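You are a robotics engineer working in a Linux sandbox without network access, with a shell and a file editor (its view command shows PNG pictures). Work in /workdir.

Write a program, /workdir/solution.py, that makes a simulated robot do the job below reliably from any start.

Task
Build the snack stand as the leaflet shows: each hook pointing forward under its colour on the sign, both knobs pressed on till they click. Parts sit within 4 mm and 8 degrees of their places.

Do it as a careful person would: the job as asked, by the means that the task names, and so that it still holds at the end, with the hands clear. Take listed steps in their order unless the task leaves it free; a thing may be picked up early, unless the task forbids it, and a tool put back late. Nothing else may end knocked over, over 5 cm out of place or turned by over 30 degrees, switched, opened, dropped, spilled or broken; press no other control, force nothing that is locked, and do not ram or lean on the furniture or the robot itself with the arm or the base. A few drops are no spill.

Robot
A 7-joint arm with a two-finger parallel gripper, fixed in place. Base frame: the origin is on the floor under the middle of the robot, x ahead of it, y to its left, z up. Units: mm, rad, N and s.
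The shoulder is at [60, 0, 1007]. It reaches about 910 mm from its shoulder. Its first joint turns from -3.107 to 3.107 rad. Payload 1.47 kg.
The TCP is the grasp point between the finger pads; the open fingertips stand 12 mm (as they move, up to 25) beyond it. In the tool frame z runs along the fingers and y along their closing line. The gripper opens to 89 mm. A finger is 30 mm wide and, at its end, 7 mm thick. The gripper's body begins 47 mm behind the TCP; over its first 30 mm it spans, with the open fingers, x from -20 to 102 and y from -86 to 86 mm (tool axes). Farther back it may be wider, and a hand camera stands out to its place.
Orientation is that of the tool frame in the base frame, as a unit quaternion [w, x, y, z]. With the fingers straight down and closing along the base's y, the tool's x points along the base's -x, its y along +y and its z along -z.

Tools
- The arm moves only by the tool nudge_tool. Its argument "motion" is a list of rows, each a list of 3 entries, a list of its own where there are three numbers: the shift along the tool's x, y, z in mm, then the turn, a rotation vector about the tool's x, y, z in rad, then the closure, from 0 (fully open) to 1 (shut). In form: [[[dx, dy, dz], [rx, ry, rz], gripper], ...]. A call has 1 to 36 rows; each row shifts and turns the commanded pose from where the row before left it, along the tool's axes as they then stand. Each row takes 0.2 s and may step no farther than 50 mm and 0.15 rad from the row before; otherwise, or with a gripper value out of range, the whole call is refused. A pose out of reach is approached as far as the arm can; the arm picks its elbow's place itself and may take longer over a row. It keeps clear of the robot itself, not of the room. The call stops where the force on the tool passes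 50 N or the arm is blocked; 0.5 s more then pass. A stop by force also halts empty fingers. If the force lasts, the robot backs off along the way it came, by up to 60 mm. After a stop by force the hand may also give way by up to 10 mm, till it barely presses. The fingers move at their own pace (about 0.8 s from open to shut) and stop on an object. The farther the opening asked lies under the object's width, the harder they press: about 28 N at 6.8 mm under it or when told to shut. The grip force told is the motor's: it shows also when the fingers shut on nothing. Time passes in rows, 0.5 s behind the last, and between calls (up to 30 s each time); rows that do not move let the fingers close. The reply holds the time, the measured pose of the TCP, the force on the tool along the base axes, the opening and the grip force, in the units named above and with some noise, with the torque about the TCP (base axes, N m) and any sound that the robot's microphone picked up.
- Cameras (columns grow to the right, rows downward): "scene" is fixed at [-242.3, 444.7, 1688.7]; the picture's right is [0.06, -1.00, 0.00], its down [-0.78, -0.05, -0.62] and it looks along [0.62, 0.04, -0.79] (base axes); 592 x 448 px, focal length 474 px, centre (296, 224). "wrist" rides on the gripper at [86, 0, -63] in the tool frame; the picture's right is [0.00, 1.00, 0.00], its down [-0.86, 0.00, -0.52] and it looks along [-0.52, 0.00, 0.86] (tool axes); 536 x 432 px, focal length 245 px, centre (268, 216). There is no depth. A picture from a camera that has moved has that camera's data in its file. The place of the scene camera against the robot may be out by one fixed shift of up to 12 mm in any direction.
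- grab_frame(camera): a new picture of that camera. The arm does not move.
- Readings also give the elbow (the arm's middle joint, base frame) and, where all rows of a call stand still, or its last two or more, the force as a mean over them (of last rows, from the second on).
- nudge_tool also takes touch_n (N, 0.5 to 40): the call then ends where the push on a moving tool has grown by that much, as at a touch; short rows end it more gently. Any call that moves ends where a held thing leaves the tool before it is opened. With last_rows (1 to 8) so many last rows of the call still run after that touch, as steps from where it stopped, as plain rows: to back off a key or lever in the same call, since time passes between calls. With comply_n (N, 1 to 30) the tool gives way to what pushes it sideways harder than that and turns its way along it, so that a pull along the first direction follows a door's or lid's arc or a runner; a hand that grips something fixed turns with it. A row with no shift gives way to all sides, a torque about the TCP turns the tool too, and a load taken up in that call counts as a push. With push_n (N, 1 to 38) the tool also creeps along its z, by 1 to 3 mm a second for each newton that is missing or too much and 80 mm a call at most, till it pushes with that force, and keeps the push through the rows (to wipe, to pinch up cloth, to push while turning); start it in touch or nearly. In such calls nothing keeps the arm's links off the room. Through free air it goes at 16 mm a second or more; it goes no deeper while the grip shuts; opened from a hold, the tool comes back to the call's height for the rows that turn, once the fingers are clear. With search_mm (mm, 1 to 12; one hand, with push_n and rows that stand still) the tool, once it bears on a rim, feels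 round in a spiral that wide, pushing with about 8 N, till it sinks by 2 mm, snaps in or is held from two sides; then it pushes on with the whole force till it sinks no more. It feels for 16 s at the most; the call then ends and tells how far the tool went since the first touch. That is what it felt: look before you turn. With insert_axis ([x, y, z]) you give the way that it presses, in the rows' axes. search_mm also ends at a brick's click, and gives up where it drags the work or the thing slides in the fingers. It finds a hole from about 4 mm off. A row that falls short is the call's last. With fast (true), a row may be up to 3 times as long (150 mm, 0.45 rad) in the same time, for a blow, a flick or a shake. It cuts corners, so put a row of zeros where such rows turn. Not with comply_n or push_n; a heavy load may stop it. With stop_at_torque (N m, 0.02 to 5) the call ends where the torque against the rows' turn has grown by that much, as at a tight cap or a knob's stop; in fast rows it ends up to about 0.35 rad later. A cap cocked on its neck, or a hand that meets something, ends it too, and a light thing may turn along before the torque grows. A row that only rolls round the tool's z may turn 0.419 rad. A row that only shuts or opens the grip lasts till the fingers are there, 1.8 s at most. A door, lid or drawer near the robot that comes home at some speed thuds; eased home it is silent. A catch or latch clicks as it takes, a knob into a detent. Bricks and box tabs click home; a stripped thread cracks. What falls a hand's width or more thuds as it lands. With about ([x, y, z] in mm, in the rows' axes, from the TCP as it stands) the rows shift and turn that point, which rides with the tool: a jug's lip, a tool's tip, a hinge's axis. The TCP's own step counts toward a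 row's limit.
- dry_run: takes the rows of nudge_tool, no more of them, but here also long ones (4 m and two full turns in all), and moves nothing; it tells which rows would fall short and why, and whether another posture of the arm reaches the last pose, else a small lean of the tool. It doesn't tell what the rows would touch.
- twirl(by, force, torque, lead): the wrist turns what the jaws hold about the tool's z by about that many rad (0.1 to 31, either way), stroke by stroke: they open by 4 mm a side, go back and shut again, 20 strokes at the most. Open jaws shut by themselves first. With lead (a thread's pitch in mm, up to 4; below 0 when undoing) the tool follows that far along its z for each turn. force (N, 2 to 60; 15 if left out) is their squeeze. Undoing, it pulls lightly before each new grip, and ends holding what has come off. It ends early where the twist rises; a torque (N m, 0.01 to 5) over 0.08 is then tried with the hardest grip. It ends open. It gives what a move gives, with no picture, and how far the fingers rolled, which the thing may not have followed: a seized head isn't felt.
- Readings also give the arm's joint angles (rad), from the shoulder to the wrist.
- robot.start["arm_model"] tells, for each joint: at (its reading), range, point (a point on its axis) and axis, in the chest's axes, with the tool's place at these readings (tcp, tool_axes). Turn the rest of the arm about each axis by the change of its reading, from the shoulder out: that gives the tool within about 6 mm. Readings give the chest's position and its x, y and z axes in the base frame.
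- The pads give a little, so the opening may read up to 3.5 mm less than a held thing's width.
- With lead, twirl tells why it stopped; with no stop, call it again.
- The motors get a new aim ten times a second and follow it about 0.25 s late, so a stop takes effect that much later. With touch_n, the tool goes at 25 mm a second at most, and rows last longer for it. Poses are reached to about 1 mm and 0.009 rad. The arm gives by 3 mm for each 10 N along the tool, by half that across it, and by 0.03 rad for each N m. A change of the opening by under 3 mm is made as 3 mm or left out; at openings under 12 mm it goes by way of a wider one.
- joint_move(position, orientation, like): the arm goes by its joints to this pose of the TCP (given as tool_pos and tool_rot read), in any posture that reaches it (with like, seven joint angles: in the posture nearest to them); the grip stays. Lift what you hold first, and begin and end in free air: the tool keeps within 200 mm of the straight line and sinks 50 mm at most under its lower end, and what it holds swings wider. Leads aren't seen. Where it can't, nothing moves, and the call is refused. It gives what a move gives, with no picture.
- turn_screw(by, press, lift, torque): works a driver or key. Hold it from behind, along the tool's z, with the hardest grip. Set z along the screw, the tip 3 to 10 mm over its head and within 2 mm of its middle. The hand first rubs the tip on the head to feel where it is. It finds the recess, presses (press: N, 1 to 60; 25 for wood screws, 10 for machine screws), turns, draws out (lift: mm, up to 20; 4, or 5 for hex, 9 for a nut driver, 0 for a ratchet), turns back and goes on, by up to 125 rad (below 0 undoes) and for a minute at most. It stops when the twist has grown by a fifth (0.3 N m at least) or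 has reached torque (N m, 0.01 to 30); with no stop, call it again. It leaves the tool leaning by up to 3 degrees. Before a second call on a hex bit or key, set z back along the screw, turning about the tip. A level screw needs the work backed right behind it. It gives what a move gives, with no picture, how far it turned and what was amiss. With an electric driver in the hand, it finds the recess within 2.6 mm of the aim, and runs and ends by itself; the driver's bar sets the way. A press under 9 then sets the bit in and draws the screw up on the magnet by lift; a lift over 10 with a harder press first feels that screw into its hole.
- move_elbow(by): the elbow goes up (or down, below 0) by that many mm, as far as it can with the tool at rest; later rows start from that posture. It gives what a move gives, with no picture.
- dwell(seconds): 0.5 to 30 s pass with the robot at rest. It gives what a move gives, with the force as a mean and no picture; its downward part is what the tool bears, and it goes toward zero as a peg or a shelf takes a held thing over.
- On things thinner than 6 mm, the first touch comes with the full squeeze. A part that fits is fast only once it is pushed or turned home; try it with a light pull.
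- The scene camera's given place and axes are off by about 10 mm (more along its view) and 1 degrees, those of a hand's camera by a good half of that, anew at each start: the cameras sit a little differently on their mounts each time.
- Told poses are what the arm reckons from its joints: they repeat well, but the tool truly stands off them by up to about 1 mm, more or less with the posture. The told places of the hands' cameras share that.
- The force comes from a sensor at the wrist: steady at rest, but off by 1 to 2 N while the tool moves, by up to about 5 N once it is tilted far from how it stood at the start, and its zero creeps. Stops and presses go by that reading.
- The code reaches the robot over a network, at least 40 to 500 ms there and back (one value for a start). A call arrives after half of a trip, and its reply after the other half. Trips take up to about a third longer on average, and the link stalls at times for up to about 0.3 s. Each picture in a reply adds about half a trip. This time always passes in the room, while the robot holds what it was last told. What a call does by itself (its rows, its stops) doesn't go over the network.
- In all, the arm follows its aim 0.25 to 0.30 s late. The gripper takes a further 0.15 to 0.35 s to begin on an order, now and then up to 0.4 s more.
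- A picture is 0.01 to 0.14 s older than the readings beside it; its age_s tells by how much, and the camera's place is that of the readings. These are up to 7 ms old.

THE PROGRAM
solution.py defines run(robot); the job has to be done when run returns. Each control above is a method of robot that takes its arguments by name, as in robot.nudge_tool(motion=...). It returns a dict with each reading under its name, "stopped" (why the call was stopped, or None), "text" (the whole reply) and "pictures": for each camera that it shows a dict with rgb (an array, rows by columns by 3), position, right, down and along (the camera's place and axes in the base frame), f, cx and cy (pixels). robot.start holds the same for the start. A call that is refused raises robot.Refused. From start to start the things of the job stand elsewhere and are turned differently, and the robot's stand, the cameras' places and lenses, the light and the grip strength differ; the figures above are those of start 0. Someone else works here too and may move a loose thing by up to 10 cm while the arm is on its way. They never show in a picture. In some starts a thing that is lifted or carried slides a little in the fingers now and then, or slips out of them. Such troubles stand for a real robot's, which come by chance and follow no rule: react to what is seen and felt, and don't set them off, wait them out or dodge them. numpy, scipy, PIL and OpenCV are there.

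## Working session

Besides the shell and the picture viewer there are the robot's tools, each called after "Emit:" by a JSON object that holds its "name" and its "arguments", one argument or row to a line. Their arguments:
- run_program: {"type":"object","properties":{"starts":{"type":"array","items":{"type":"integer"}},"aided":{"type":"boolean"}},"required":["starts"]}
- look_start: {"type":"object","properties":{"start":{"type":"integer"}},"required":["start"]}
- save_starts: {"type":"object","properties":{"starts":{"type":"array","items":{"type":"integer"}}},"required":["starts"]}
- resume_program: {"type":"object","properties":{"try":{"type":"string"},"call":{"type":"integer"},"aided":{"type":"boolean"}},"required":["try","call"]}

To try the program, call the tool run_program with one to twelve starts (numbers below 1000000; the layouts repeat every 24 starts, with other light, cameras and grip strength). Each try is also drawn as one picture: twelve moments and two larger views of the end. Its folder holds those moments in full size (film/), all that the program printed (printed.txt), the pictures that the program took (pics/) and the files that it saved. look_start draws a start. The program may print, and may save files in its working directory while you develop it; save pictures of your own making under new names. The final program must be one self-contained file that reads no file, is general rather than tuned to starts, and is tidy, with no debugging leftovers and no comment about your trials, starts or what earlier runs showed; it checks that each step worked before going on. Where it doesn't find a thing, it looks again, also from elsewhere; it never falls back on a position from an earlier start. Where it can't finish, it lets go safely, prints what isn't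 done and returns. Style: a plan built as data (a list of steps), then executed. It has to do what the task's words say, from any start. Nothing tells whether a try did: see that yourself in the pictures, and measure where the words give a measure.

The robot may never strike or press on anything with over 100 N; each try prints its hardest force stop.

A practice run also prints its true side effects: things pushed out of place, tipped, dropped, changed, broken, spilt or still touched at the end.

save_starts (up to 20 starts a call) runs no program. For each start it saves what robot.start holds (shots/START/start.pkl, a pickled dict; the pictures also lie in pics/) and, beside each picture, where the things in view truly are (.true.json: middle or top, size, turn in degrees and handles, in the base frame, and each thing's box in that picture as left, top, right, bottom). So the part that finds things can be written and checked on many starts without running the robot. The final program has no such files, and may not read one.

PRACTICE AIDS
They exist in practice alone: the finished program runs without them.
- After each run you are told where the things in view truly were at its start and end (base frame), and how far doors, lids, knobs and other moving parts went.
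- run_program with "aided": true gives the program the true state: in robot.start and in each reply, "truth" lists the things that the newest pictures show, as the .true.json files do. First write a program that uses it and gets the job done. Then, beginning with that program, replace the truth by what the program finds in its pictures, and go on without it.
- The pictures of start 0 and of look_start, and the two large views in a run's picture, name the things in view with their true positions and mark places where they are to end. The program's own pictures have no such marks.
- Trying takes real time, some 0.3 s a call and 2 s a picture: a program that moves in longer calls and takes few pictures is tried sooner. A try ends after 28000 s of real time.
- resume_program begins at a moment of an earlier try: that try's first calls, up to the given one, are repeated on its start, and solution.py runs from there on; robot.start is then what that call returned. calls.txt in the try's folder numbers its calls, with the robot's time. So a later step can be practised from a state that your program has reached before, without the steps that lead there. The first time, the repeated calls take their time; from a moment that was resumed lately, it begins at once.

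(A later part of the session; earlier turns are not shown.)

```bash
cd /workdir/dev; cat p3_vision.py p4_scan.py
```

```text
# ---------------------------------------------------------------- seeing

def sample(image, pixels, order=cv2.INTER_LINEAR):
    return cv2.remap(image, np.asarray(pixels, np.float32), None, order, borderMode=cv2.BORDER_REPLICATE)


def slopes_of(image):
    return [cv2.Scharr(image, -1, *way, scale=1 / 32) for way in ((1, 0), (0, 1))]


def clearness_of(across, along, gain):
    """From 0 to 1: how surely a picture that changes so, across and along a line, has an edge there."""
    clear = np.maximum(across - along, 0) * gain
    return clear ** 2 / (clear ** 2 + 1)


CROWD = 16


def weights_of(normals):
    """Weights for the points of an outline, so that those of no one direction outvote the others."""
    return np.minimum(1, CROWD / (np.abs(normals @ normals.T) > 0.97).sum(1))


@dataclass(eq=False)
class Body:
    """A shape at a pose in the room or, when held, in the tool frame."""
    shape: Shape
    pose: np.ndarray
    held: bool = False

    def seen_in(self, view):
        return view.tool @ self.pose if self.held else self.pose

    @property
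    def middle(self):
        return apply(self.pose, self.shape.middle)

    @property
    def hull(self):
        return self.shape.hull.at(self.pose)


@dataclass(eq=False)
class Mount:
    """How a camera truly sits, in the frame in which it is said to sit."""
    pose: np.ndarray = field(default_factory=frame)


class Camera:
    """A camera at some moment, with the tool's pose and opening at that moment."""

    def __init__(self, picture, mount, tool, opening):
        axes = np.array([picture[k] for k in ("right", "down", "along")], float).T
        self.told = frame(picture["position"], Rotation.from_matrix(axes).as_matrix())
        self.focal, self.centre = float(picture["f"]), np.array([picture["cx"], picture["cy"]]) - 0.5
        self.size = np.array(np.shape(picture["rgb"])[1::-1])
        self.mount, self.tool = mount, tool
        self.hand = Body(Shape([], rough=HAND_BODY + fingers(opening - 1, opening + 2)), frame(), True)

    @property
    def pose(self):
        return self.told @ self.mount.pose

    @property
    def eye(self):
        return self.pose[:3, 3]

    def carried_to(self, tool):
        moved = copy.copy(self)
        moved.tool, moved.told = tool, tool @ inverse(self.tool) @ self.told
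        return moved

    def project(self, points):
        local = apply(inverse(self.pose), points)
        return local[..., :2] / np.maximum(local[..., 2:], 1e-3) * self.focal + self.centre

    def on_level(self, pixels, height):
        flat = (pixels - self.centre) / self.focal
        rays = np.concatenate([flat, np.ones_like(flat[..., :1])], -1) @ self.pose[:3, :3].T
        return self.eye + rays * (height - self.eye[2]) / np.minimum(rays[..., 2:], -1e-3)

    def shows(self, points, others=()):
        """Which of the points lie in the picture, hidden neither by the hand nor by the others."""
        pixels = self.project(points)
        clear = ((pixels > 3) & (pixels < self.size - 4)).all(1)
        for body in [self.hand, *others]:
            into = inverse(body.seen_in(self))
            clear[clear] = ~body.shape.hides(apply(into, points[clear]), apply(into, self.eye))
        return clear


class View(Camera):
    """A camera with its picture."""

    def __init__(self, picture, mount, tool, opening):
        super().__init__(picture, mount, tool, opening)
        self.rgb = np.asarray(picture["rgb"], np.float32)
        self.soft = cv2.GaussianBlur(self.rgb, (0, 0), 0.8)
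        self.gain = 1 / (0.035 * cv2.GaussianBlur(self.rgb.mean(2), (0, 0), 5) + 1.2)
        self.slopes, self.masks = slopes_of(self.soft), {}

    def edges(self, body, others=(), spacing=3.0):
        """The body's visible edge points: in the room, in the picture, and their normals there."""
        pose = body.seen_in(self)
        points, tangents = body.shape.outline(apply(inverse(pose), self.eye), spacing / self.focal)
        points, tangents = apply(pose, points), tangents @ pose[:3, :3].T
        clear = self.shows(points, [body, *(o for o in others if o is not body)])
        points, tangents = points[clear], tangents[clear]
        pixels = self.project(points)
        along = unit(self.project(points + 0.1 * tangents) - pixels)
        return points, pixels, along[:, ::-1] * [1, -1]

    def unexplained(self, known):
        """A mask of the picture: 0 along the edges of the known bodies, 1 elsewhere."""
        key = b"".join(body.pose.tobytes() for body in (self.mount, *known))
        if key not in self.masks:
            self.masks = {key: np.ones(self.size[::-1], np.float32)}
            for body in known:
                _, pixels, normals = self.edges(body, known)
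                dashes = pixels[:, None] + normals[:, None, ::-1] * [[4, -4], [-4, 4]]
                cv2.polylines(self.masks[key], list(np.rint(dashes).astype(np.int32)), False, 0, 3)
        return self.masks[key]

    def crossings(self, pixels, normals, reach):
        """Offsets along the normals at which the picture has edges, and their clearness."""
        steps = np.arange(-reach - 1, reach + 2.0)
        lines = pixels[:, None] + steps[:, None] * normals[:, None]
        aside = normals[:, None, ::-1] * [2, -2]
        gx, gy = (sum(sample(s, lines + k * aside, cv2.INTER_CUBIC) for k in (-1, 0, 1)) / 3 for s in self.slopes)
        nx, ny = normals[:, 0, None, None], normals[:, 1, None, None]
        across, along = (np.sqrt((g ** 2).mean(2)) for g in (gx * nx + gy * ny, gx * ny - gy * nx))
        before, here, after = across[:, :-2], across[:, 1:-1], across[:, 2:]
        offsets = steps[1:-1] + np.clip((after - before) / (4 * here - 2 * (before + after) + 1e-9), -0.5, 0.5)
        clearness = clearness_of(here, along[:, 1:-1], 2.2 * sample(self.gain, pixels[:, None]))
        return offsets, (here >= before) * (here > after) * clearness

    def sensitivity(self, points, normals, pivot, axes):
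        """Pixels moved along the normals for a shift along, and a turn about, the axes."""
        local = apply(inverse(self.pose), points)
        push = np.c_[normals, -dot(normals, local[:, :2]) / local[:, 2]] * (self.focal / local[:, 2:])
        push = push @ self.pose[:3, :3].T
        return np.c_[push @ axes, np.cross(points - pivot, push) @ axes]


class Freedom:
    """How far a body or a mount may be off: shifts (mm) and turns (rad) in axes at a pivot."""

    def __init__(self, owner, shifts=(0, 0, 0), turns=(0, 0, 0), pivot=(0, 0, 0), axes=None):
        self.owner, self.start = owner, owner.pose
        self.hub = frame(apply(owner.pose, pivot), owner.pose[:3, :3] if axes is None else axes)
        spread = np.r_[shifts, turns].astype(float)
        self.spread = np.diag(spread)[:, spread > 0]

    def set(self, amounts):
        step = self.spread @ amounts
        self.owner.pose = self.hub @ frame(step[:3], turn(step[3:])) @ inverse(self.hub) @ self.start
        self.pivot = apply(self.hub, step[:3])

    def effect(self, view, body, points, normals):
        if self.owner is view.mount:
            base, sign = view.told, -1
        else:
            base, sign = view.tool if body.held else frame(), self.owner is body
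        axes = base[:3, :3] @ self.hub[:3, :3]
        return sign * view.sensitivity(points, normals, apply(base, self.pivot), axes) @ self.spread


def agreement(moves, offsets, clearness, blur):
    return clearness * np.exp(-0.5 * ((offsets - moves[:, None]) / blur) ** 2)


def settle(slopes, offsets, clearness, known, step, blurs):
    """Robust least squares from a first step; gives the step and how well the edges then agree."""
    for blur in blurs:
        votes = agreement(slopes @ step, offsets, clearness, blur)
        total = votes.sum(1) + 1e-9
        weighted = slopes.T * (total / (total + 0.5) / blur ** 2)
        step = np.linalg.solve(weighted @ slopes + np.eye(len(step)),
                               weighted @ ((votes * offsets).sum(1) / total) - known)
    score = agreement(slopes @ step, offsets, clearness, blurs[-1]).max(1).sum()
    return step, score - 0.5 * norm(known + step) ** 2


def promising_steps(slopes, offsets, clearness, reach, count):
    """The best of many trial steps, scored against widened edges."""
    blur = max(1.2, reach / 8)
    grid = np.arange(-reach - 1, reach + 2)
    table = np.stack([agreement(np.full(len(slopes), g), offsets, clearness, blur).max(1) for g in grid], 1)
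    table[:, [0, -1]] = 0
    rows = np.arange(0, len(slopes), 1 + len(slopes) // 500)
    random = np.random.default_rng(0)
    steps = np.zeros((1, slopes.shape[1]))
    for width in (1.0, 0.4, 0.15):
        seeds = steps[random.integers(len(steps), size=1500)]
        steps = np.vstack([steps, seeds + width * random.normal(size=seeds.shape)])
        cells = np.clip(np.rint(steps @ slopes[rows].T).astype(int) + reach + 1, 0, len(grid) - 1)
        steps = steps[np.argsort(0.5 * (steps ** 2).sum(1) - table[rows, cells].sum(1))[:40]]
    return steps[::len(steps) // count], blur


def fit(views, bodies, freedoms, others=(), reach=8):
    """Moves what is free until the bodies' edges lie on those of the pictures."""
    sizes = np.cumsum([f.spread.shape[1] for f in freedoms])
    amounts = np.zeros(sizes[-1])
    for span in (reach, 4, 3, 0):
        for freedom, part in zip(freedoms, np.split(amounts, sizes[:-1])):
            freedom.set(part)
        found = []
        for view in views if span else ():
            for body in bodies:
                points, pixels, normals = view.edges(body, [*bodies, *others])
                if len(points):
                    slopes = np.hstack([f.effect(view, body, points, normals) for f in freedoms])
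                    offsets, clearness = view.crossings(pixels, normals, span)
                    found.append((slopes, offsets, clearness * weights_of(normals)[:, None]))
        if not found:
            break
        slopes, offsets, clearness = (np.vstack(column) for column in zip(*found))
        steps, blurs = [0 * amounts], [1.2, 0.9, 0.8, 0.8]
        if span > 4:
            steps, blur = promising_steps(slopes, offsets, clearness, span, 5)
            blurs = np.geomspace(blur, 1.0, 6)
        tries = [settle(slopes, offsets, clearness, amounts, step, blurs) for step in steps]
        amounts = amounts + max(tries, key=lambda t: t[1])[0]


def support(views, body, others=()):
    """The share of a body's visible edges that the pictures bear out, and their count.

    Edges that the other bodies account for are left out.
    """
    borne, count = 0.0, 0.0
    for view in views:
        points, pixels, normals = view.edges(body, others)
        if len(points):
            mask = view.unexplained([other for other in others if other is not body])
            weights = weights_of(normals) * sample(mask, pixels[:, None])[:, 0]
            borne += weights @ agreement(np.zeros(len(points)), *view.crossings(pixels, normals, 2), 0.8).max(1)
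            count += weights.sum()
    return borne / (count + 5), count

# ---------------------------------------------------------------- searching pictures

DIRECTIONS, LAYER, UNSEEN = 8, 6.0, 0.15


def open_ground(view, known, height):
    """A mask of the picture: 1 where a level shows, away from the edges of the known bodies."""
    grid = np.dstack(np.meshgrid(*(np.arange(1.5, n, 4) for n in view.size)))
    free = view.shows(view.on_level(grid, height).reshape(-1, 3), known).reshape(grid.shape[:2])
    mask = cv2.resize(free.astype(np.float32), tuple(view.size), interpolation=cv2.INTER_NEAREST)
    return mask * view.unexplained(known)


def edge_sheet(views, masks, points, pool):
    """How clearly each of a grid of points lies on an edge, for each direction of the edge's normal."""
    total, weight = 0.1 * UNSEEN, 0.1
    widen = np.ones((pool | 1, pool | 1), np.uint8)
    for view, mask in zip(views, masks):
        pixels = view.project(points)
        gx, gy = slopes_of(sample(view.soft, pixels))
        xx, xy, yy = (cv2.transform(a * b, np.full((1, 3), 1 / 3)) for a, b in ((gx, gx), (gx, gy), (gy, gy)))
        gain, seen = sample(view.gain, pixels), sample(mask, pixels)
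        layers = []
        for k in range(DIRECTIONS):
            cos, sin = math.cos(k * math.pi / DIRECTIONS), math.sin(k * math.pi / DIRECTIONS)
            power = xx * cos ** 2 + xy * (2 * cos * sin) + yy * sin ** 2
            across, along = np.sqrt(np.abs(power)), np.sqrt(np.abs(xx + yy - power))
            line = np.zeros((3, 3), np.uint8)
            line[1 + round(sin), 1 + round(cos)] = line[1 - round(sin), 1 - round(cos)] = 1
            ridge = (across >= cv2.dilate(across, line)) * clearness_of(across, along, gain) * seen
            layers.append(cv2.dilate(ridge, widen)[::pool, ::pool])
        total, weight = total + np.array(layers), weight + cv2.dilate(seen, widen)[::pool, ::pool]
    return total / weight


def plan_view(shape, rest, spacing, most=80):
    """Edge points and their tangents, of a shape that lies in a rest pose and is seen from above."""
    eye = apply(inverse(rest), 1e4 * UP)
    points, tangents = shape.outline(eye, spacing / 1e4)
    seen = np.nonzero(~shape.hides(points, eye))[0]
    seen = seen[np.linspace(0, len(seen) - 1, min(most, len(seen))).astype(int)]
    return apply(rest, points[seen]), tangents[seen] @ rest[:3, :3].T


def scan(views, known, shape, rests, base, area, cell, pool=2, relief=lambda points: 0, count=3):
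    """The likeliest poses, with their scores, of a shape that rests within an area of the base frame."""
    step = cell * pool
    rim = math.ceil(shape.radius / step) + 1
    low, high = np.array(area, float)
    columns, rows = ((high - low) // step + 1).astype(int)
    grid = np.dstack(np.meshgrid(*(np.arange(-rim * pool, (n + rim) * pool) * cell for n in (columns, rows)), 0.0))
    grid[..., :2] += low
    grid[..., 2] = relief(grid)
    masks = [open_ground(view, known, base[2, 3] + 8) for view in views]
    sheets, found = {}, []
    for rest in rests:
        points, tangents = plan_view(shape, rest, cell)
        layers = np.rint(points[:, 2] / LAYER).astype(int)
        for layer in set(layers) - set(sheets):
            sheets[layer] = edge_sheet(views, masks, apply(base, grid + layer * LAYER * UP), pool)
        best, best_yaw = np.zeros((2, rows, columns), np.float32)
        for yaw in around(max(24, round(4 * shape.radius / step))):
            cells = np.rint(apply(spin(yaw), points)[:, :2] / step).astype(int) + rim
            normals = np.arctan2(tangents[:, 1], tangents[:, 0]) + yaw + math.pi / 2
            ways = np.rint(normals / math.pi * DIRECTIONS).astype(int) % DIRECTIONS
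            score = np.zeros_like(best)
            for layer, way, (x, y) in zip(layers, ways, cells):
                score += sheets[layer][way, y:y + rows, x:x + columns]
            best_yaw[score > best] = yaw
            best = np.maximum(best, score)
        for _ in range(count):
            y, x = np.unravel_index(best.argmax(), best.shape)
            place = frame(grid[(y + rim) * pool, (x + rim) * pool]) @ spin(best_yaw[y, x])
            found.append((best[y, x] / len(points), base @ place @ rest))
            cv2.circle(best, (int(x), int(y)), round(max(16, shape.radius / 4) / step), 0, -1)
    return sorted(found, key=lambda f: -f[0])
```

```bash
cd /workdir/dev; cat p5_plan.py
```

```text
# ---------------------------------------------------------------- the arm's reach

SHOULDER = np.array([60.0, 0.0, 1007.0])
UPPER_ARM, FOREARM, FOREARM_KINK, WRIST_OFFSET, HAND_LENGTH = 297.6, 351.1, 0.2225, 76.0, 246.8
FOREARM_HULL = Shape([Turned((0, 0, 0), [(-260, 60), (50, 60)])]).hull


def forearm_of(tools):
    """The forearm's frames with the elbow up: at the wrist, z along the forearm, x its upper side."""
    z = tools[..., :3, 2]
    hub = tools[..., :3, 3] - HAND_LENGTH * z - SHOULDER
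    wrist = hub
    for _ in range(4):
        span, out = norm(wrist), unit(wrist * [1, 1, 0])
        cos = (span ** 2 + FOREARM ** 2 - UPPER_ARM ** 2) / (2 * span * FOREARM)
        pitch = (np.arcsin(wrist[..., 2] / span) - np.arccos(np.clip(cos, -1, 1)) - FOREARM_KINK)[..., None]
        along, top = np.cos(pitch) * out + np.sin(pitch) * UP, np.cos(pitch) * UP - np.sin(pitch) * out
        way = np.where(dot(z, top) > 0, -1, 1)[..., None]
        wrist = hub - WRIST_OFFSET * unit(way * (along - dot(along, z)[..., None] * z) + 0.02 * top)
    frames = np.array(tools)
    frames[..., :3, :] = np.stack([top, np.cross(along, top), along, wrist + SHOULDER], -1)
    return frames


def strain(tools):
    """How awkward poses of the tool are for the arm: 0 is easy, inf is out of the question."""
    forearm = forearm_of(tools)
    wrist = forearm[..., :3, 3] - SHOULDER
    span = norm(wrist)
    berth = norm(np.maximum(wrist, [-np.inf, -np.inf, 0])) + 0.3 * np.minimum(wrist[..., 2], 0)
    up, aside, along = np.moveaxis((tools[..., None, :3, 2] @ forearm[..., :3, :3])[..., 0, :], -1, 0)
    twist = np.arctan2(np.abs(aside), np.abs(up) + 0.1)
    bend = np.copysign(np.arccos(np.clip(along, -1, 1)), -up)
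    roll = np.arccos(np.clip(dot((tools - forearm)[..., :3, 3], tools[..., :3, 0]) / WRIST_OFFSET, -1, 1))
    raised = np.where(twist < 1, -bend, 0)
    cost = sum(np.maximum(excess, 0) ** 2 for excess in (
        (span - 590) / 50, (300 - berth) / 130, twist / 1.2, (0.5 - np.abs(bend)) / 0.7, (raised - 0.8) / 0.7,
        (roll - 1.5) / 1.4))
    return np.where((span < 644) & (berth > 150) & (raised < 1.55) & (roll < 3), cost, np.inf)


def tilt_of(tools):
    return np.arccos(np.clip(-tools[..., 2, 2], -1, 1))


class World:
    """What the arm has to keep clear of. The ground counts as a little lower: fingers may come close to it."""

    def __init__(self, board, foot, bodies):
        self.board, self.into_foot = board, inverse(foot) @ board
        self.things = sum((body.hull for body in bodies), FIXTURES.hull.at(board) + SOCKETS.hull.at(foot))
        slabs = Shape([SLAB, TABLE]).hull.at(board) + Shape([PLATE]).hull.at(foot)
        self.hull = self.things + slabs.at(frame(-2 * UP))

    def ground(self, points):
        """The height of the table, the board or the foot's plate at points of the board's frame."""
        return np.where(PLATE.covers(apply(self.into_foot, points)), PLATE_THICKNESS,
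                        np.where(SLAB.covers(points), 0, -BOARD_THICKNESS))

    def room(self, hull, tools, far=20.0):
        """The gap that a hull in the tool frame and the forearm keep, at each of the poses."""
        return np.minimum(hull.gaps(tools, self.hull, far), FOREARM_HULL.gaps(forearm_of(tools), self.hull, far))

    def heights(self, poses, points):
        """How high points that are carried to each of the poses stand over the ground."""
        poses = inverse(self.board) @ poses
        local = points @ poses[..., :3, :3].swapaxes(-1, -2) + poses[..., None, :3, 3]
        return local[..., 2] - self.ground(local)

    def grounded(self, shape, pose):
        """The pose straight above or below a given one in which a shape touches the ground."""
        return shifted(pose, -self.heights(pose, shape.corners).min() * UP)

    def dropped(self, shape, pose):
        """The pose straight below a given one in which a shape first meets something."""
        poses = np.linspace(pose, self.grounded(shape, pose), 150)
        return poses[np.argmax(np.r_[shape.hull.gaps(poses[:-1], self.things) < 0, True])]

    def propped(self, shape, pose):
        """A pose on the ground if it has room; else the lowest ones in which the shape leans on what is there."""
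        if shape.hull.gaps(pose, self.things)[0] > -3:
            return [pose]
        found, level = [], pose[:3, :3].T[np.argsort(np.abs(pose[2, :3]))[:2]]
        for hinge in (*level, *-level):
            poses = np.array([self.grounded(shape, turned_about(pose, shape.middle, angle * hinge))
                              for angle in np.geomspace(0.04, 1, 16)])
            found += list(poses[shape.hull.gaps(poses, self.things) > -1.5][:1])
        return sorted(found, key=lambda pose: apply(pose, shape.middle)[2])[:2]

    def bears(self, shape, pose):
        """Whether a shape at a pose roughly touches something, and does not lie deep in it."""
        return -6 < min(shape.hull.gaps(pose, self.things)[0], self.heights(pose, shape.corners).min()) < 6

    def clear_height(self, shape, pose, room=4.0):
        """How far a part has to rise from a pose to be clear of all else."""
        heights = np.arange(0.0, 160, 2)
        gaps = shape.hull.gaps(np.array([shifted(pose, h * UP) for h in heights]), self.hull)
        return heights[np.argmax(np.r_[gaps[:-1], room] >= room)]

    def lift(self, shape, pose):
        """How far to lift a part; from a low place, so far that it stays clear if it slides in the fingers."""
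        clear = self.clear_height(shape, pose)
        return clear + STANDOFF + SAG * (clear < 60)


# ---------------------------------------------------------------- grips

APPROACH, STANDOFF, SAG, AWKWARD = 45, 10, 35, 7.0
LEAST_ROOM, FAIR_ROOM, AMPLE_ROOM = 1.0, 3.0, 12.0
PAD_SPOTS = [((aside, 0, depth), cost + abs(aside) / 25) for aside in (0, -7, 7)
             for depth, cost in ((17, 0), (12, 0.1), (9, 0.3), (6, 0.9))] + [((-11, 0, 4), 1.6), ((11, 0, 4), 1.6)]


@dataclass(eq=False)
class Pinch:
    """A spot of a part that the pads may close on; the camera had best see one of the landmarks then.

    Room is how much wider the fingers open. In a rough pinch the part may turn as they close.
    """
    point: tuple
    across: np.ndarray
    width: float
    cost: float = 0.0
    landmarks: tuple = ()
    angles: int = 24
    room: float = 12
    rough: bool = False

    def holds(self, opening):
        return self.width * (0.6 if self.rough else 1) - 3.6 < opening < self.width + 2

    def hull(self, wider=0, back=0):
        return hand_hull(self.width, self.width + self.room + wider, back)

    def grips(self, shape):
        """Poses of the tool in the part's frame, and their costs."""
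        hub = frame(self.point, turn(swing(Y, self.across)))
        ways = np.array([hub @ spin(flip) @ spin(angle, Y) for flip in around(2)
                         for angle in around(self.angles)])
        spots = np.array([frame(spot - finger_reach(self.width) * UP) for spot, _ in PAD_SPOTS])
        grips = (ways[:, None] @ spots).reshape(-1, 4, 4)
        costs = self.cost + np.tile([cost for _, cost in PAD_SPOTS], len(ways))
        if self.landmarks:
            sights = np.array([apply(inverse(grip), self.landmarks) for grip in grips]) - LENS
            angles = np.arctan2(-sights[..., 0], sights[..., 2])
            costs += 2 * ~((angles > -0.08) & (angles < 0.68)).any(1)
        clear = hand_hull(self.width + 6, self.width + self.room, APPROACH, False).gaps(grips, shape.hull) > 2
        return grips[clear], costs[clear]


@dataclass(eq=False)
class Kind:
    """A kind of part. Ups point up as it lies; twins are the turns that leave it the same.

    A long part may also come to lean on things, rolled about its length by any of the rolls.
    """
    name: str
    shape: Shape
    weight: float
    balance: tuple
    pinches: list
    ups: list
    twins: np.ndarray = field(default_factory=lambda: frame()[None])
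    rolls: tuple = ()

    @cached_property
    def grips(self):
        return [(pinch, *pinch.grips(self.shape)) for pinch in self.pinches]

    @cached_property
    def rests(self):
        """How it may lie on a level at height 0, with its middle over the origin."""
        return [self.shape.resting(turn(swing(unit(up), UP))) for up in self.ups]

    @cached_property
    def leanings(self):
        """Like the rests, but rolled, sloping and off the ground."""
        ways = itertools.product(self.rolls, np.linspace(-0.36, 0.36, 9), (0, 10, 20, 30))
        return [shifted(self.shape.resting(turn(slope * Y) @ turn(roll * X) @ self.rests[0][:3, :3]), height * UP)
                for roll, slope, height in ways if height + 150 * abs(slope) < 60]

    def laid_down(self, pose, world):
        """The pose next to a given one in which it lies on the ground."""
        ups = np.vstack([unit(self.ups) @ twin[:3, :3].T for twin in pose @ self.twins])
        return world.grounded(self.shape, turned_about(pose, self.shape.middle, swing(ups[ups[:, 2].argmax()], UP)))

    def ways_to_lie(self, pose, world):
        """Many poses on the ground that have its middle over the same spot as a given one."""
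        spot = frame(apply(pose, self.shape.middle))
        return [world.grounded(self.shape, spot @ spin(yaw) @ rest) for rest in self.rests for yaw in around(12)]


ROUND = np.array([spin(angle) for angle in around(48)])
END_FOR_END = np.array([spin(a) @ over for a in around(2)
                        for over in (frame(), frame(RAIL_HEIGHT * UP) @ spin(math.pi, X))])


def bar_pinches(*sections):
    """Pinches along a bar with a sleeve at each end, for each (height, way across, width, cost)."""
    return [Pinch((x, 0, z), across, width, cost + abs(abs(x) - 45) / 60, tuple((end, 0, z) for end in SIDES))
            for x in (-45, 45, 0, -70, 70, -98, 98) for z, across, width, cost in sections]


POSTS = Kind("post", POST, 1.2, (0, 0, 100),
             [Pinch((0, 0, 228), Y, 8), *(Pinch((0, 0, z), Y, 15.6, cost) for z, cost in ((135, 0.3), (100, 0.4), (70, 1))),
              *(Pinch((0, 0, z), Y, width, 2, room=8, rough=True) for z, width in ((100, 15.6), (30, 15.6), (190, 8)))],
             [X], ROUND, [0])
RAILS = Kind("rail", RAIL, 1.5, (0, 0, 11),
             bar_pinches((6, Y, 8.4, 0), (16, Y, 8.4, 0), (11, UP, RAIL_HEIGHT, 0.5)), [UP, Y], END_FOR_END,
             around(8)[:3])
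HOOKS = Kind("hook", HOOK, 0.3, (0, -6, -13),
             [*(Pinch((x, 0, -4), Y, 19.2, abs(x) / 10) for x in (0, -5, 5)), Pinch((0, 0, -8), X, 21.6, 0.5),
              Pinch((0, 0, -22), X, 21.6, 1), Pinch((0, 0, -HOOK_HEIGHT / 2), UP, HOOK_HEIGHT, 1),
              *(Pinch((x, 0, -27), Y, 19.2, 2) for x in (-8, 8)),
              *(Pinch((0, y, -20.4), way, 2.6, 3, rough=True) for y in (-32, -60) for way in (X, UP))],
             [X, -X, -Y, (0, 0.08, 1), (0, 0.1, -1)])
SIGNS = Kind("sign", SIGN, 0.7, (0, 0, 42),
             bar_pinches((50, Y, 4.8, 0), (35, Y, 4.8, 0.2), (44, UP, 52, 0.5)), [UP, -Y, Y],
             rolls=around(16)[:9])
KNOBS = Kind("knob", KNOB, 0.1, (0, 0, 17),
             [*(Pinch((0, 0, 18.5), Y, 22.6, cost, angles=48, room=room) for cost, room in ((0, 12), (1.5, 7))),
              *(Pinch((0, 0, 14.5), way, way @ (0, 22, KNOB_LENGTH), cost, room=7, rough=True)
                for way, cost in zip(unit([UP, (0, 3, 1), (0, 1, 2), (0, 6, 5)]), (2, 2, 3, 3)))],
             [X, UP, -UP, (1, 0, -1)], ROUND)


def handling(kind, pinch, grips, places, world, rise):
    """The tool's poses and their costs, for each grip on the part at each place and up from there."""
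    tools = places @ grips[:, None]
    lever = places[:, :3, :3] @ np.subtract(kind.balance, pinch.point)
    torque = kind.weight * dot(np.cross(lever, UP), tools[..., :3, 1])
    spread = (pinch.width + pinch.room) / 2 + 7
    tips = np.array([(x, y, finger_reach(pinch.width)) for x in (-15, 15) for y in (-spread, spread)])
    left = (tilt_of(tools) < 1.7) & (world.heights(tools, tips).min(-1) > 0.5)
    costs = np.where(left, 0.4 * tilt_of(tools) ** 2 + (torque / 95) ** 4, np.inf)
    costs[left] += np.max([strain(at) for at in (tools[left], tools[left] @ frame(-APPROACH * UP),
                                                 shifted(tools[left], rise * UP))], 0)
    costs[costs > np.sort(costs, 1)[:, :16 if pinch.rough else 8].max(1, keepdims=True)] = np.inf
    gaps = np.full(costs.shape, np.inf)
    for height in np.linspace(0, rise, 2 + int(rise / 40)):
        left = np.isfinite(costs) & (gaps > LEAST_ROOM)
        hand = pinch.hull(back=APPROACH * (height == 0))
        gaps[left] = np.minimum(gaps[left], world.room(hand, shifted(tools[left], height * UP), AMPLE_ROOM))
    costs += (1 - np.minimum(gaps / AMPLE_ROOM, 1)) ** 2 + AWKWARD * (gaps < FAIR_ROOM)
    return tools, np.where(gaps > LEAST_ROOM, costs, np.inf)


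@dataclass
class Transfer:
    """A way to take a part from where it is to a goal."""
    cost: float = np.inf
    pinch: Pinch = None
    grip: np.ndarray = None
    take: np.ndarray = None
    goal: np.ndarray = None


def cost_of(transfer):
    return transfer.cost


def best_transfers(kind, pose, targets, world, rough=False):
    """For each target, which is a set of goals, the best transfer to one of them; lower goals are better."""
    lift = world.lift(kind.shape, pose)
    rises = [world.clear_height(kind.shape, goals[0]) + STANDOFF for goals in targets]
    best = [Transfer() for _ in targets]
    for pinch, grips, costs in kind.grips:
        if (rough or not pinch.rough) and any(costs.min(initial=np.inf) < transfer.cost for transfer in best):
            takes, taking = handling(kind, pinch, grips, pose @ kind.twins, world, lift)
            for k, goals in enumerate(targets):
                rows = np.nonzero(costs + taking.min(1) < best[k].cost)[0]
                putting = handling(kind, pinch, grips[rows], goals, world, rises[k])[1]
                for row, put in zip(rows, putting + (goals - goals[0])[:, 2, 3] / 8):
                    cost, take = costs[row] + taking[row].min() + put.min(), takes[row, taking[row].argmin()]
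                    best[k] = min(best[k], Transfer(cost, pinch, grips[row], take, goals[put.argmin()]), key=cost_of)
    return best


def best_transfer(kind, pose, goals, world):
    return best_transfers(kind, pose, [goals], world)[0]


def halts(kind, rest, world):
    """Free places on the board where a part may be put down in a rest pose."""
    spots = itertools.product((-80, -105, -55, -130), (0, 100, -100, -300, 300))
    poses = np.array([frame((x, y, 3)) @ spin(yaw) @ rest for y, x in spots for yaw in around(8)])
    flat = np.array([(world.ground(apply(pose, kind.shape.corners)) == 0).all() for pose in poses])
    poses = world.board @ poses[flat]
    gaps = kind.shape.hull.gaps(poses, world.things, 45)
    return poses[np.argsort(-gaps, kind="stable")[:min(8, (gaps > 15).sum())]]


def best_detour(kind, pose, goals, world, later, extra=()):
    """A transfer to the halt from which the goals are easiest to reach in a later world; its cost is of both.

    Where no halt leads to the goals, it is one at which the part stands most nearly upright.
    """
    rests = [*kind.rests, kind.shape.resting((inverse(world.board) @ pose)[:3, :3])]
    targets = [*(place[None] for rest in rests for place in halts(kind, rest, world)), *extra]
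    best = Transfer()
    for first in sorted(best_transfers(kind, pose, targets, world, rough=True), key=cost_of):
        if first.cost + 1 < best.cost:
            halt = first.goal
            if world.heights(halt, kind.shape.corners).min() < 10:
                halt = kind.laid_down(halt, world)
            first.cost += 1 + min(best_transfer(kind, halt, goals, later).cost, 40 - 10 * halt[2, 2])
            best = min(best, first, key=cost_of)
    return best


def pressing_pose(point, world):
    """The easiest pose, or None, in which the flat side of the shut fingers lies on a point."""
    tools = np.array([frame(point, tool_axes(bearing, math.pi / 2 - 0.03)) @ frame((15, 0, -11))
                      for bearing in around(36)])
    costs = np.maximum(strain(tools), strain(shifted(tools, 15 * UP)))
    costs[world.room(hand_hull(0, 0), tools) < 10] = np.inf
    return tools[costs.argmin()] if np.isfinite(costs.min()) else None


# ---------------------------------------------------------------- routes and viewpoints

ROUTE_ROOM = 16.0
STEEP, SLANTED = (0, 0.3), (0.6, 0.9)


def lean_and_roll(tool):
    """The tool's swing from straight down, and its camera's bearing against that of the arm."""
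    lean = swing(-UP, tool[:3, 2])
    heading = bearing_of(tool[:3, 3] - SHOULDER)
    return np.r_[lean, heading + wrap(bearing_of(turn(-lean) @ tool[:3, 0]) - heading)]


def between(start, end, stride):
    """Poses from start to end; the roll goes the way that keeps the last joint in its range."""
    first, last = lean_and_roll(start), lean_and_roll(end)
    if abs(wrap(last[3] - first[3])) < 0.3:
        last[3] = first[3] + wrap(last[3] - first[3])
    way = end[:3, 3] - start[:3, 3]
    count = max(1, math.ceil(max(norm(way) / stride, norm(last - first) / 0.1)))
    shares = np.arange(1, count + 1)[:, None] / count
    angles = first + shares * (last - first)
    poses = np.tile(start, (count, 1, 1))
    poses[:, :3, :3] = turn(angles[:, :3]) @ turn(angles[:, 3:] * UP) @ FINGERS_DOWN
    return shifted(poses, shares * way)


def distance(a, b, lever=150):
    """How far apart poses are, with their turn counted at the end of a lever."""
    return norm(a[..., :3, 3] - b[..., :3, 3]) + lever * norm(rotvec(inverse(a) @ b))


def ways_out(pose, board):
    """Ways up and towards the board's front from a pose: their lengths and their corners."""
    depth = apply(inverse(board), pose[:3, 3])[1]
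    lanes = {0, *(max(depth - y, 0) for y in (-10, -100, -170))}
    for rise, ahead in itertools.product((0, 30, 70, 130, 210, 300), lanes):
        for first in {rise, min(rise, 15) if ahead else rise}:
            shifts = [0 * UP, first * UP, first * UP - ahead * board[:3, 1], rise * UP - ahead * board[:3, 1]]
            yield 1.2 * rise + ahead + (first < rise), [shifted(pose, by) for by in shifts]


def route(start, end, hull, world):
    """The corners of the shortest clear way, which may rise and go round by the front; or None."""
    ends, known = [(pose, world.room(hull, pose)[0] - 1) for pose in (start, end)], {}
    if ends[1][1] < -2:
        return None

    def room_along(a, b):
        """The least gap on a straight leg, where it is less than the ends of the route account for."""
        key = a.tobytes() + b.tobytes()
        if key not in known:
            poses = between(a, b, 14)
            due = np.min([gap + 0.2 * np.maximum(distance(pose, poses) - 35, 0) for pose, gap in ends], 0)
            easy = (np.isfinite(strain(poses)) | (distance(start, poses) < 60)).all()
            gaps = world.room(hull, poses) if easy else -np.inf * np.ones(len(poses))
            known[key] = gaps[gaps < due].min(initial=np.inf)
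        return known[key]

    ways = []
    for (there, out), (again, back) in itertools.product(ways_out(start, world.board), ways_out(end, world.board)):
        a, b = out[-1], back[-1]
        length = there + again + norm(a[:3, 3] - b[:3, 3])
        ways.append((length, out, [a, b], back[::-1]))
        ways += [(length + 60, out, [a, frame(p[:3, 3], q[:3, :3]), b], back[::-1]) for p, q in ((a, b), (b, a))]
    ways.sort(key=lambda way: way[0])
    for room, (_, out, across, back) in itertools.product((ROUTE_ROOM, ROUTE_ROOM / 2), ways):
        if all(room_along(a, b) > room for part in (out, back, across) for a, b in itertools.pairwise(part)):
            return [b for a, b in itertools.pairwise(out + across + back) if distance(a, b) > 0.01] or [end]
    return None


def viewpoints(camera, target, others, hull, world, earlier, side=np.zeros(3), tilts=STEEP + SLANTED):
    """Poses of the tool that show a body well, from a side, and unlike the earlier views; best first."""
    lens, heading = inverse(camera.tool) @ camera.pose, bearing_of(target.middle - SHOULDER)
    tools, costs, nearest = [], [], 140 + 0.8 * target.shape.radius
    for roll, tilt, high, far in itertools.product(np.linspace(-1.5, 1.5, 7), tilts, (0, 0.35), (1, 1.35, 1.8)):
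        axes = tool_axes(heading + roll, tilt)
        spot = apply(lens, nearest * far * unit([0, -high, 1]))
        tools.append(frame(target.middle - axes @ spot, axes))
        sight = unit(axes @ (spot - lens[:3, 3]))
        novelty = min([norm(swing(target.middle - view.eye, sight)) for view in earlier], default=0.9)
        costs.append(math.log(far) - min(novelty, 0.9) + (novelty < 0.1) + 3 * dot(sight, side))
    tools = np.array(tools)
    costs = np.where(world.room(hull, tools, 30) > 22, costs + strain(tools), np.inf)
    order = [k for k in np.argsort(costs)[:40] if np.isfinite(costs[k])]
    for k in order:
        there = camera.carried_to(tools[k])
        points = apply(target.pose, target.shape.outline(apply(inverse(target.pose), there.eye), 0.03)[0])
        costs[k] += 3 * (1 - there.shows(points, others).mean())
    return [tools[k] for k in sorted(order, key=lambda k: costs[k])]
```

```bash
cd /workdir/dev; cat p6_arm.py; sed -n 1,330p p7_job.py
```

```text
# ---------------------------------------------------------------- the arm

class Trouble(Exception):
    """A step did not go as it should."""


class FellShort(Trouble):
    """The arm could not take a pose."""


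class InVain(Trouble):
    """A long effort led to nothing."""


def pose_in(reply):
    w, x, y, z = reply["tool_rot"]
    return frame(reply["tool_pos"], Rotation.from_quat([x, y, z, w]).as_matrix())


def blend(a, b, share):
    step = inverse(a) @ b
    return a @ frame(share * step[:3, 3], turn(share * rotvec(step)))


class Arm:
    """The robot's controls in terms of poses. Aim is the commanded pose, as well as it is known."""

    def __init__(self, robot):
        self.robot, self.closure, self.clicked = robot, 0.0, False
        self.mount, self.lens, self.bias = Mount(), None, frame()
        self.note(robot.start)

    def note(self, reply):
        self.reply, self.opening, self.joints = reply, reply["opening"], np.array(reply["joint angles"])
        self.aim = self.pose = pose_in(reply) @ self.bias
        self.listen(reply)

    def listen(self, reply):
        sounds = " ".join(line for line in reply["text"].splitlines() if line.startswith("heard"))
        self.clicked |= "snap" in sounds or "click" in sounds

    def nudge(self, steps, **options):
        rows = [[step[:3, 3].tolist(), rotvec(step).tolist(), self.closure] for step in steps]
        try:
            self.note(self.robot.nudge_tool(motion=rows, **options))
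        except self.robot.Refused as refusal:
            raise Trouble(str(refusal)) from refusal
        return self.reply["stopped"] or ""

    def run_rows(self, poses, **options):
        """Tells whether the rows ran to their end; only a touch that was asked for may end them early."""
        stopped = self.nudge([inverse(a) @ b for a, b in zip([self.aim, *poses], poses)], **options)
        if stopped and "as much as was asked" not in stopped:
            raise Trouble(stopped)
        if "out of reach" in self.reply["text"] or (not stopped and distance(self.pose, poses[-1]) > 20):
            raise FellShort("the arm fell short")
        if not stopped:
            self.aim = blend(poses[-1], self.pose, 0.5)
        return not stopped

    def move(self, goal, stride=30.0, **options):
        """Goes to a pose in a straight line; tells whether it got there without a touch."""
        poses = between(self.aim, goal, stride)
        return all(self.run_rows(poses[i:i + 36], **options) for i in range(0, len(poses), 36))

    def rise(self, height, stride, **options):
        return self.move(shifted(self.aim, height * UP), stride, **options)

    def line_up(self, goal, points, tolerance=0.8):
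        """Trims the tool's pose till the points (tool frame) stand over their places at the goal."""
        for _ in range(4):
            if norm((apply(self.pose, points) - apply(goal, points))[:, :2]).max() < tolerance:
                break
            self.move(goal, stride=8, touch_n=6)

    def bear_down(self, force):
        """Presses straight down with a force for a while."""
        self.nudge([frame()] * 12, push_n=force, insert_axis=(-self.pose[2, :3]).tolist())

    def change_posture(self, goal, joints):
        """Goes by the joints to a pose, in the posture nearest to the given one; tells whether it could."""
        goal = goal @ inverse(self.bias)
        x, y, z, w = Rotation.from_matrix(goal[:3, :3]).as_quat()
        try:
            self.note(self.robot.joint_move(position=goal[:3, 3].tolist(), orientation=[w, x, y, z],
                                            like=np.asarray(joints, float).tolist()))
        except self.robot.Refused:
            return False
        return not self.reply["stopped"]

    def swing_to(self, goal):
        """Goes by the joints to a pose, and ends with the elbow up."""
        return self.change_posture(goal, [bearing_of(goal[:3, 3] - SHOULDER), -0.3, 0, 2, 0, 1.3, 0])

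    def unroll(self):
        """Rolls the tool till the last joint is in the middle of its range."""
        self.run_rows([self.aim @ spin(angle) for angle in np.linspace(0, -self.joints[6], 25)])

    @property
    def twist(self):
        """How far the joints have wound away from the posture with the elbow up."""
        facing = bearing_of(forearm_of(self.pose)[:3, 3] - SHOULDER)
        return np.abs(self.joints[0:5:2] - [facing, 0, 0]).max()

    def straighten(self):
        """Brings a leaning elbow back up in small steps, with the tool nearly at rest."""
        for _ in range(3):
            if 0.35 < abs(self.joints[2]) < 1.5 and abs(self.joints[5]) > 0.25:
                step = np.clip(self.joints[2], -0.45, 0.45) * np.array([1, 0, -1, 0, 0, 0, 0])
                self.change_posture(self.pose, self.joints + step)

    def set_opening(self, opening):
        closure = float(np.clip(1 - opening / FULL_OPENING, 0, 1))
        if closure != self.closure:
            self.closure = closure
            self.run_rows([self.aim])

    def picture(self, camera, mount):
        reply = self.robot.grab_frame(camera=camera)
        self.listen(reply)
        return View(reply["pictures"][camera], mount, self.pose, self.opening)

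    def look(self):
        """A wrist picture. Its told place is finer than the tool's, so the tool's pose follows it."""
        view = self.picture("wrist", self.mount)
        if self.lens is not None:
            view.tool = view.told @ inverse(self.lens)
            change = inverse(self.pose) @ view.tool
            self.pose, self.aim, self.bias = view.tool, self.aim @ change, self.bias @ change
        return view


# ---------------------------------------------------------------- the job

SURE, SEEN, FAINT, CHANCE = 0.52, 0.42, 0.32, 0.22
TABLE_AREA = np.array([(-560, -190), (560, 260)])
SWEEP = [(-290, -40), (0, -60), (290, -40), (-170, 120), (170, 120)]
SLANTED_SWEEP = [(290, -10), (110, -10), (-110, -10), (-290, -10)]
HOPS = [(0, 0), (0, 1.3), (0, -1.3), (1.5, 0), (-1.5, 0), (0, 2.6), (0, -2.6)]
PATCH = Shape([Block((-130, -90, 0), (130, 90, 1))])
STAND_FRONT = Shape([Block((-135, STAND_Y - 20, RAIL_SEAT), (135, STAND_Y - 19, KNOB_SEAT))])


class Part(Body):
    """A part of the kit. Its pose is None while it is lost; views are those it was last seen in."""

    def __init__(self, kind, kept=None):
        super().__init__(kind.shape, None)
        self.kind, self.kept, self.views, self.fallen = kind, kept, [], False


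@dataclass(eq=False)
class Seat:
    """A part's place in the stand. It goes on over the given points of other seats.

    Give is how much higher the part stands till it is pressed; slide is how far it may slide down by itself.
    """
    name: str
    part: Part
    spot: tuple
    over: list = field(default_factory=list)
    give: float = 0.0
    slide: float = 0.0
    hue: float = None
    filled: bool = False

    def admits(self, height):
        """Whether a part that was lowered to so high over the seat may be let go."""
        return -7 < height < max(self.give, self.slide) + 4


def hue_of(views, points, others):
    """The hue, as an angle, that the points show in the views; None where none shows them."""
    colours = np.vstack([sample(view.soft, view.project(points)[None])[0][view.shows(points, others)]
                         for view in views])
    if len(colours) < len(points) / 2:
        return None
    red, green, blue = (colours / (colours.sum(1, keepdims=True) + 20)).mean(0)
    return math.atan2(math.sqrt(3) * (green - blue), 2 * red - green - blue)


def patch_of(xs, ys, zs):
    return np.array(list(itertools.product(xs, ys, zs)), float)


HOOK_FACES = np.vstack([patch_of((-11.2, 11.2), (-5, 0, 5), (-4, -8)), patch_of((-6, 0, 6), (-5, 0, 5), [0.4]),
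                        patch_of((-6, 0, 6), (-10, 10), (-6, -12))])


class Job:
    """What is known of the room, and the work done in it."""

    def __init__(self, robot, seats):
        self.arm, self.seats = Arm(robot), seats
        self.board = self.foot = self.leaflet = self.camera = self.grasp = None
        self.leaflet_at, self.overview, self.putting_back = LEAFLET_AT, [], False

    # ------------------------------------------------------------ getting about

    @property
    def parts(self):
        return [seat.part for seat in self.seats]

    @property
    def held(self):
        return next((part for part in self.parts if part.held), None)

    def place(self, seat):
        return self.foot.pose @ frame(seat.spot)

    def goals(self, seat):
        """The poses in which a seat's part may be let go."""
        poses = self.place(seat) @ seat.part.kind.twins
        return np.concatenate([shifted(poses, height * UP) for height in sorted({0, seat.slide})])

    def others(self, *but):
        """The board, the foot, the leaflet and the parts whose poses are known."""
        bodies = [self.board, self.foot, self.leaflet, *self.parts]
        return [body for body in bodies if body.pose is not None and body not in but]

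    def world(self, *but):
        bodies = [body for body in self.others(self.board, self.foot, *but) if not body.held]
        return World(self.board.pose, self.foot.pose, bodies)

    def hand(self, *tools):
        """The hull of the hand and what it holds, also where that may slide to with the tool at some poses."""
        opening = round(self.arm.opening)
        places = [frame(), *(frame(-SAG * tool[2, :3]) for tool in tools)] if self.held else []
        return sum((self.held.hull.at(place) for place in places), hand_hull(opening, opening))

    def travel(self, goal):
        """Goes to a pose by a clear route, feeling its way where that is narrow; tells whether there was one."""
        start, world = self.arm.pose, self.world()
        hand, wide = self.hand(), self.hand(start, goal)
        roomy = self.held and world.room(wide, start)[0] > 0
        corners = (roomy and route(start, goal, wide, world)) or route(start, goal, hand, world)
        for corner in corners or ():
            gaps = world.room(hand, np.array([self.arm.pose, *between(self.arm.pose, corner, 14)]))
            if gaps[0] > 15:
                self.arm.straighten()
            last = self.arm.pose
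            if gaps.min() > ROUTE_ROOM or norm(rotvec(inverse(last) @ corner)) > 0.2:
                self.arm.move(corner)
            elif not self.arm.move(corner, stride=10, touch_n=5):
                self.arm.move(blend(self.arm.pose, last, 15 / max(distance(self.arm.pose, last), 15)))
                raise Trouble("the hand met something on its way")
        return corners is not None

    def reach(self, goal):
        """Goes to a pose, by way of home if the joints have to be unwound; tells whether it got there."""
        for attempt in range(3):
            if attempt > 1 or (self.arm.twist > 1.5 and not self.held):
                self.go_home()
            with suppress(FellShort):
                return self.travel(goal)
        return False

    def go(self, goal):
        if not self.reach(goal):
            raise Trouble("no clear way for the arm")

    def home(self):
        """A pose high over the board; the closer that is to the shoulder, the less the tool leans."""
        spot = self.board.pose @ frame((0, -60, 360))
        return spot @ frame(axes=tool_axes(math.pi / 2, min((norm(spot[:3, 3] - SHOULDER) - 270) / 330, 0.45)))

    def go_home(self):
        """Goes high over the board, and takes the posture with the elbow up."""
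        for _ in range(3):
            with suppress(FellShort):
                if self.travel(self.home()):
                    break
                self.arm.rise(20, 5, touch_n=4)
        if self.arm.twist > 0.7 and self.world().room(self.hand(), self.arm.pose, 50)[0] >= 50:
            self.arm.swing_to(self.home())

    # ------------------------------------------------------------ looking

    def look(self):
        self.camera = self.arm.look()
        return self.camera

    def look_at(self, body, earlier=(), others=None, **wishes):
        """A picture of a body from close by, and from another side than the earlier ones."""
        others = self.others(body) if others is None else others
        for tool in viewpoints(self.camera, body, others, self.hand(), self.world(), earlier, **wishes)[:8]:
            if self.reach(tool):
                return self.look()
        raise Trouble("no way to a viewpoint")

    def look_down(self, spot, earlier, **wishes):
        return self.look_at(Body(PATCH, self.board.pose @ frame((*spot, 6))), earlier, self.others(self.board), **wishes)

    def find_board(self, views, heights, area):
        guesses = [guess for z in heights for guess in scan(views, [], SETTING_PLAN, [frame()], frame(z * UP), area, 4, 3)]
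        trials = [Body(SETTING, pose) for _, pose in sorted(guesses, key=lambda guess: -guess[0])[:8]]
        for trial in trials:
            fit(views, [trial], [Freedom(trial, (15, 15, 20), (0.015, 0.015, 0.03))], reach=10)
        pose = max(trials, key=lambda trial: support(views, trial)[0]).pose
        self.lay_out(frame(pose[:3, 3]) @ spin(bearing_of(pose[:3, 0])))

    def lay_out(self, pose):
        """Takes the board to be at a pose, and all that has a place of its own to be there."""
        self.board, self.foot, self.leaflet = Body(BOARD, pose), Body(FOOT, pose), Body(LEAFLET, pose @ self.leaflet_at)
        for part in self.parts:
            part.pose = part.kept and pose @ frame(part.kept)

    def find_leaflet(self, views):
        for slack in (15, 4):
            freedom = Freedom(self.leaflet, (slack, slack / 3, 0), (0, 0, 0.015), axes=self.board.pose[:3, :3])
            fit(views, [self.leaflet], [freedom], [self.board], slack + 2)
        self.leaflet_at = inverse(self.board.pose) @ self.leaflet.pose

    def calibrate(self, views, reach):
        """Fits the board's pose and the wrist camera's mount together; gives the support for them."""
        setting, others = Body(SETTING, self.board.pose), self.others(self.board, self.foot)
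        freedoms = [Freedom(self.arm.mount, [6] * 3, [0.008] * 3), Freedom(setting, [6] * 3, (0, 0, 0.01))]
        fit(views, [setting], freedoms, others, reach)
        self.lay_out(setting.pose)
        return support(views, setting, others)[0]

    def survey(self):
        """Finds the board, first in the scene picture and then from all sides with the wrist camera."""
        scene = self.arm.picture("scene", Mount())
        self.find_board([scene], range(660, 861, 30), [(-300, -800), (850, 800)])
        self.find_leaflet([scene])
        self.arm.rise(max(0, self.home()[2, 3] - self.arm.pose[2, 3]), 30)
        if not self.arm.swing_to(self.home()):
            self.arm.unroll()
            self.arm.move(self.home())
        views, (*middle, height) = [self.look()], self.board.pose[:3, 3]
        self.find_board(views, height + np.arange(-40, 41, 20), np.add(middle, [[-90], [90]]))
        for spot, tilts in [*((spot, STEEP) for spot in SWEEP), *((spot, SLANTED[-1:]) for spot in SLANTED_SWEEP)]:
            views.append(self.look_down(spot, views[1:], tilts=tilts))
            self.calibrate(views, 16)
        if self.calibrate(views, 5) < SEEN:
            raise Trouble("the board is not found")
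        fit([scene], [self.board, self.foot], [Freedom(scene.mount, [10] * 3, [0.015] * 3)], self.others(), 20)
        self.find_leaflet([scene, *views])
        lenses = [inverse(view.tool) @ view.told for view in views]
        self.arm.lens = reduce(lambda mean, k: blend(mean, lenses[k], 1 / (k + 1)), range(len(lenses)), lenses[0])
        self.overview = views[1:]

    def follow(self, base, riders, view):
        """Moves the board or the foot, with what it bears, where a view shows it pushed; tells whether it was."""
        others, poses = self.others(base), [base.pose]
        known = support([view], base, others)[0]
        if known < SEEN and base is self.foot:
            rest, area = frame(-FOOT.middle * [1, 1, 0]), [(-150, -90), (150, 120)]
            poses += [pose for _, pose in scan([view], others, FOOT, [rest], self.board.pose, area, 2)]
        trials = [Body(base.shape, pose) for pose in poses]
        for trial in trials:
            freedom = Freedom(trial, (10, 10, 0), (0, 0, 10 / base.shape.radius), base.shape.middle)
            fit([view], [trial], [freedom], others, 24)
        (share, count), pose = max(((support([view], t, others), t.pose) for t in trials), key=lambda t: t[0])
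        if share < max(SEEN, known + 0.2) or count < 30 or distance(base.pose, pose) < 3.5:
            return False
        for body in (*riders, base):
            body.pose = pose @ inverse(base.pose) @ body.pose
        return True

    def follow_foot(self, view):
        return self.follow(self.foot, [seat.part for seat in self.seats if seat.filled], view)

    def refit(self, part, views, slack=2.5):
        """Fits a part that stands in the room; gives the share and the count of its edges that show."""
        size = np.ptp(part.shape.corners, axis=0)
        turns = np.minimum(0.12, 2 * slack / np.sqrt(dot(size, size) - size ** 2))
        fit(views, [part], [Freedom(part, [slack] * 3, turns, part.shape.middle)], self.others(part))
        return support(views, part, self.others(part))

    def guesses(self, part, views, area):
        """Poses within an area where the views suggest a part."""
        world = self.world(part)
        found = scan(views, self.others(part), part.shape, part.kind.rests, world.board, area, 1.5, 2, world.ground, 4)
        return [propped for _, pose in found for propped in world.propped(part.shape, pose)]

    def leanings(self, part, views, area):
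        """Poses within an area where the views suggest a part that leans on other things."""
        world, others = self.world(part), self.others(part)
        found = scan(views, others, part.shape, part.kind.leanings, world.board, area, 1.5, count=2)
        trials = [Body(part.shape, pose) for _, pose in found if world.bears(part.shape, pose)][:12]
        for trial in trials:
            self.refit(trial, views, 5)
        return [trial.pose for trial in trials]

    def likeliest(self, part, views, poses, handicap=0.0):
        """Fits a part from each pose and keeps the best, the first being favoured; gives its support."""
        tries, world = [], self.world(part)
        for part.pose in poses:
            share, count = self.refit(part, views)
            share *= world.heights(part.pose, part.shape.corners).min() > -8
            tries.append(((share - CHANCE - handicap * bool(tries)) * count, share, part.pose))
        _, share, part.pose = max(tries, key=lambda t: t[0])
        return share

    def bed_down(self, part, views):
        """Takes a part to lie on the ground, where the views bear that out as well as its free pose."""
        world, others = self.world(part), self.others(part)
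        bedded = Body(part.shape, part.kind.laid_down(part.pose, world))
        sunk = world.heights(part.pose, part.shape.corners).min() < -3
        if sunk or distance(part.pose, bedded.pose, part.shape.radius / 2) < 25:
            fit(views, [bedded], [Freedom(bedded, (3, 3, 0.3), (0, 0, 2 / part.shape.radius), part.shape.middle,
                                          np.eye(3))], others)
            if support(views, bedded, others)[0] > support(views, part, others)[0] - (0.15 if sunk else 0.06):
                part.pose = bedded.pose

    def perches(self, part):
        """For a hook, its poses in the middle of the bars that it may hang on."""
        if part.kind is not HOOKS:
            return []
        return [self.board.pose @ frame(HOOKS_KEPT[1]), self.foot.pose @ frame((0, STAND_Y, HOOK_SEAT))]

    def identify(self, part):
        """Looks at where a part is thought to be; tells whether it is there or lies close by."""
        thought, expected, views = part.pose, bool(part.views), []
        area = apply(inverse(self.board.pose), part.middle)[:2] + [[-110], [110]]
        for attempt in range(3):
            aim, latest = part.middle, part.pose
            views.append(self.look_at(part, views))
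            views.append(self.look_at(part, views))
            share = self.likeliest(part, views, [thought])
            if share < SURE or not expected:
                poses = [thought, latest, *self.guesses(part, views, area)[:5]]
                poses += [turned_about(pose, part.shape.middle, math.pi * UP) for pose in poses]
                hung = [perch @ frame(along * X) for perch in self.perches(part) for along in range(-104, 105, 8)]
                poses += [pose for pose in hung if norm((pose - thought)[:2, 3]) < 120]
                share = self.likeliest(part, views, poses, 0.08 * expected)
                if part.kind is KNOBS:
                    poses = [part.pose, *KNOBS.ways_to_lie(part.pose, self.world(part))]
                    share = self.likeliest(part, views, poses, 0.08 * expected)
            centred = norm(part.middle - aim) < 25
            if (centred and (share > SEEN or attempt)) or (share < FAINT and not expected):
                break
        stayed = expected and norm(part.middle - apply(thought, part.shape.middle)) < 6
        part.views = views if centred and share > (FAINT if stayed else SEEN) else []
        self.bed_down(part, views)
        return bool(part.views)

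    def locate(self, part):
        """Makes sure of a part's pose; where it is not as thought, searches the table."""
        self.arm.set_opening(FULL_OPENING)
        for part.pose in [part.pose, *self.perches(part)]:
            if part.pose is not None and self.identify(part):
                return
        tried = []
        for tilts in (STEEP, SLANTED, STEEP + SLANTED):
            part.pose, views, self.overview = None, self.overview, []
            if not views:
                self.go_home()
                for spot in SWEEP:
                    views.append(self.look_down(spot, views, tilts=tilts))
            fresh = (pose for pose in self.guesses(part, views, TABLE_AREA)
                     if all(norm((pose - other)[:3, 3]) > 40 for other in tried))
            for part.pose in itertools.islice(fresh, 3):
                tried.append(part.pose)
                if self.identify(part):
                    self.overview = views
                    return
        part.pose = None
```

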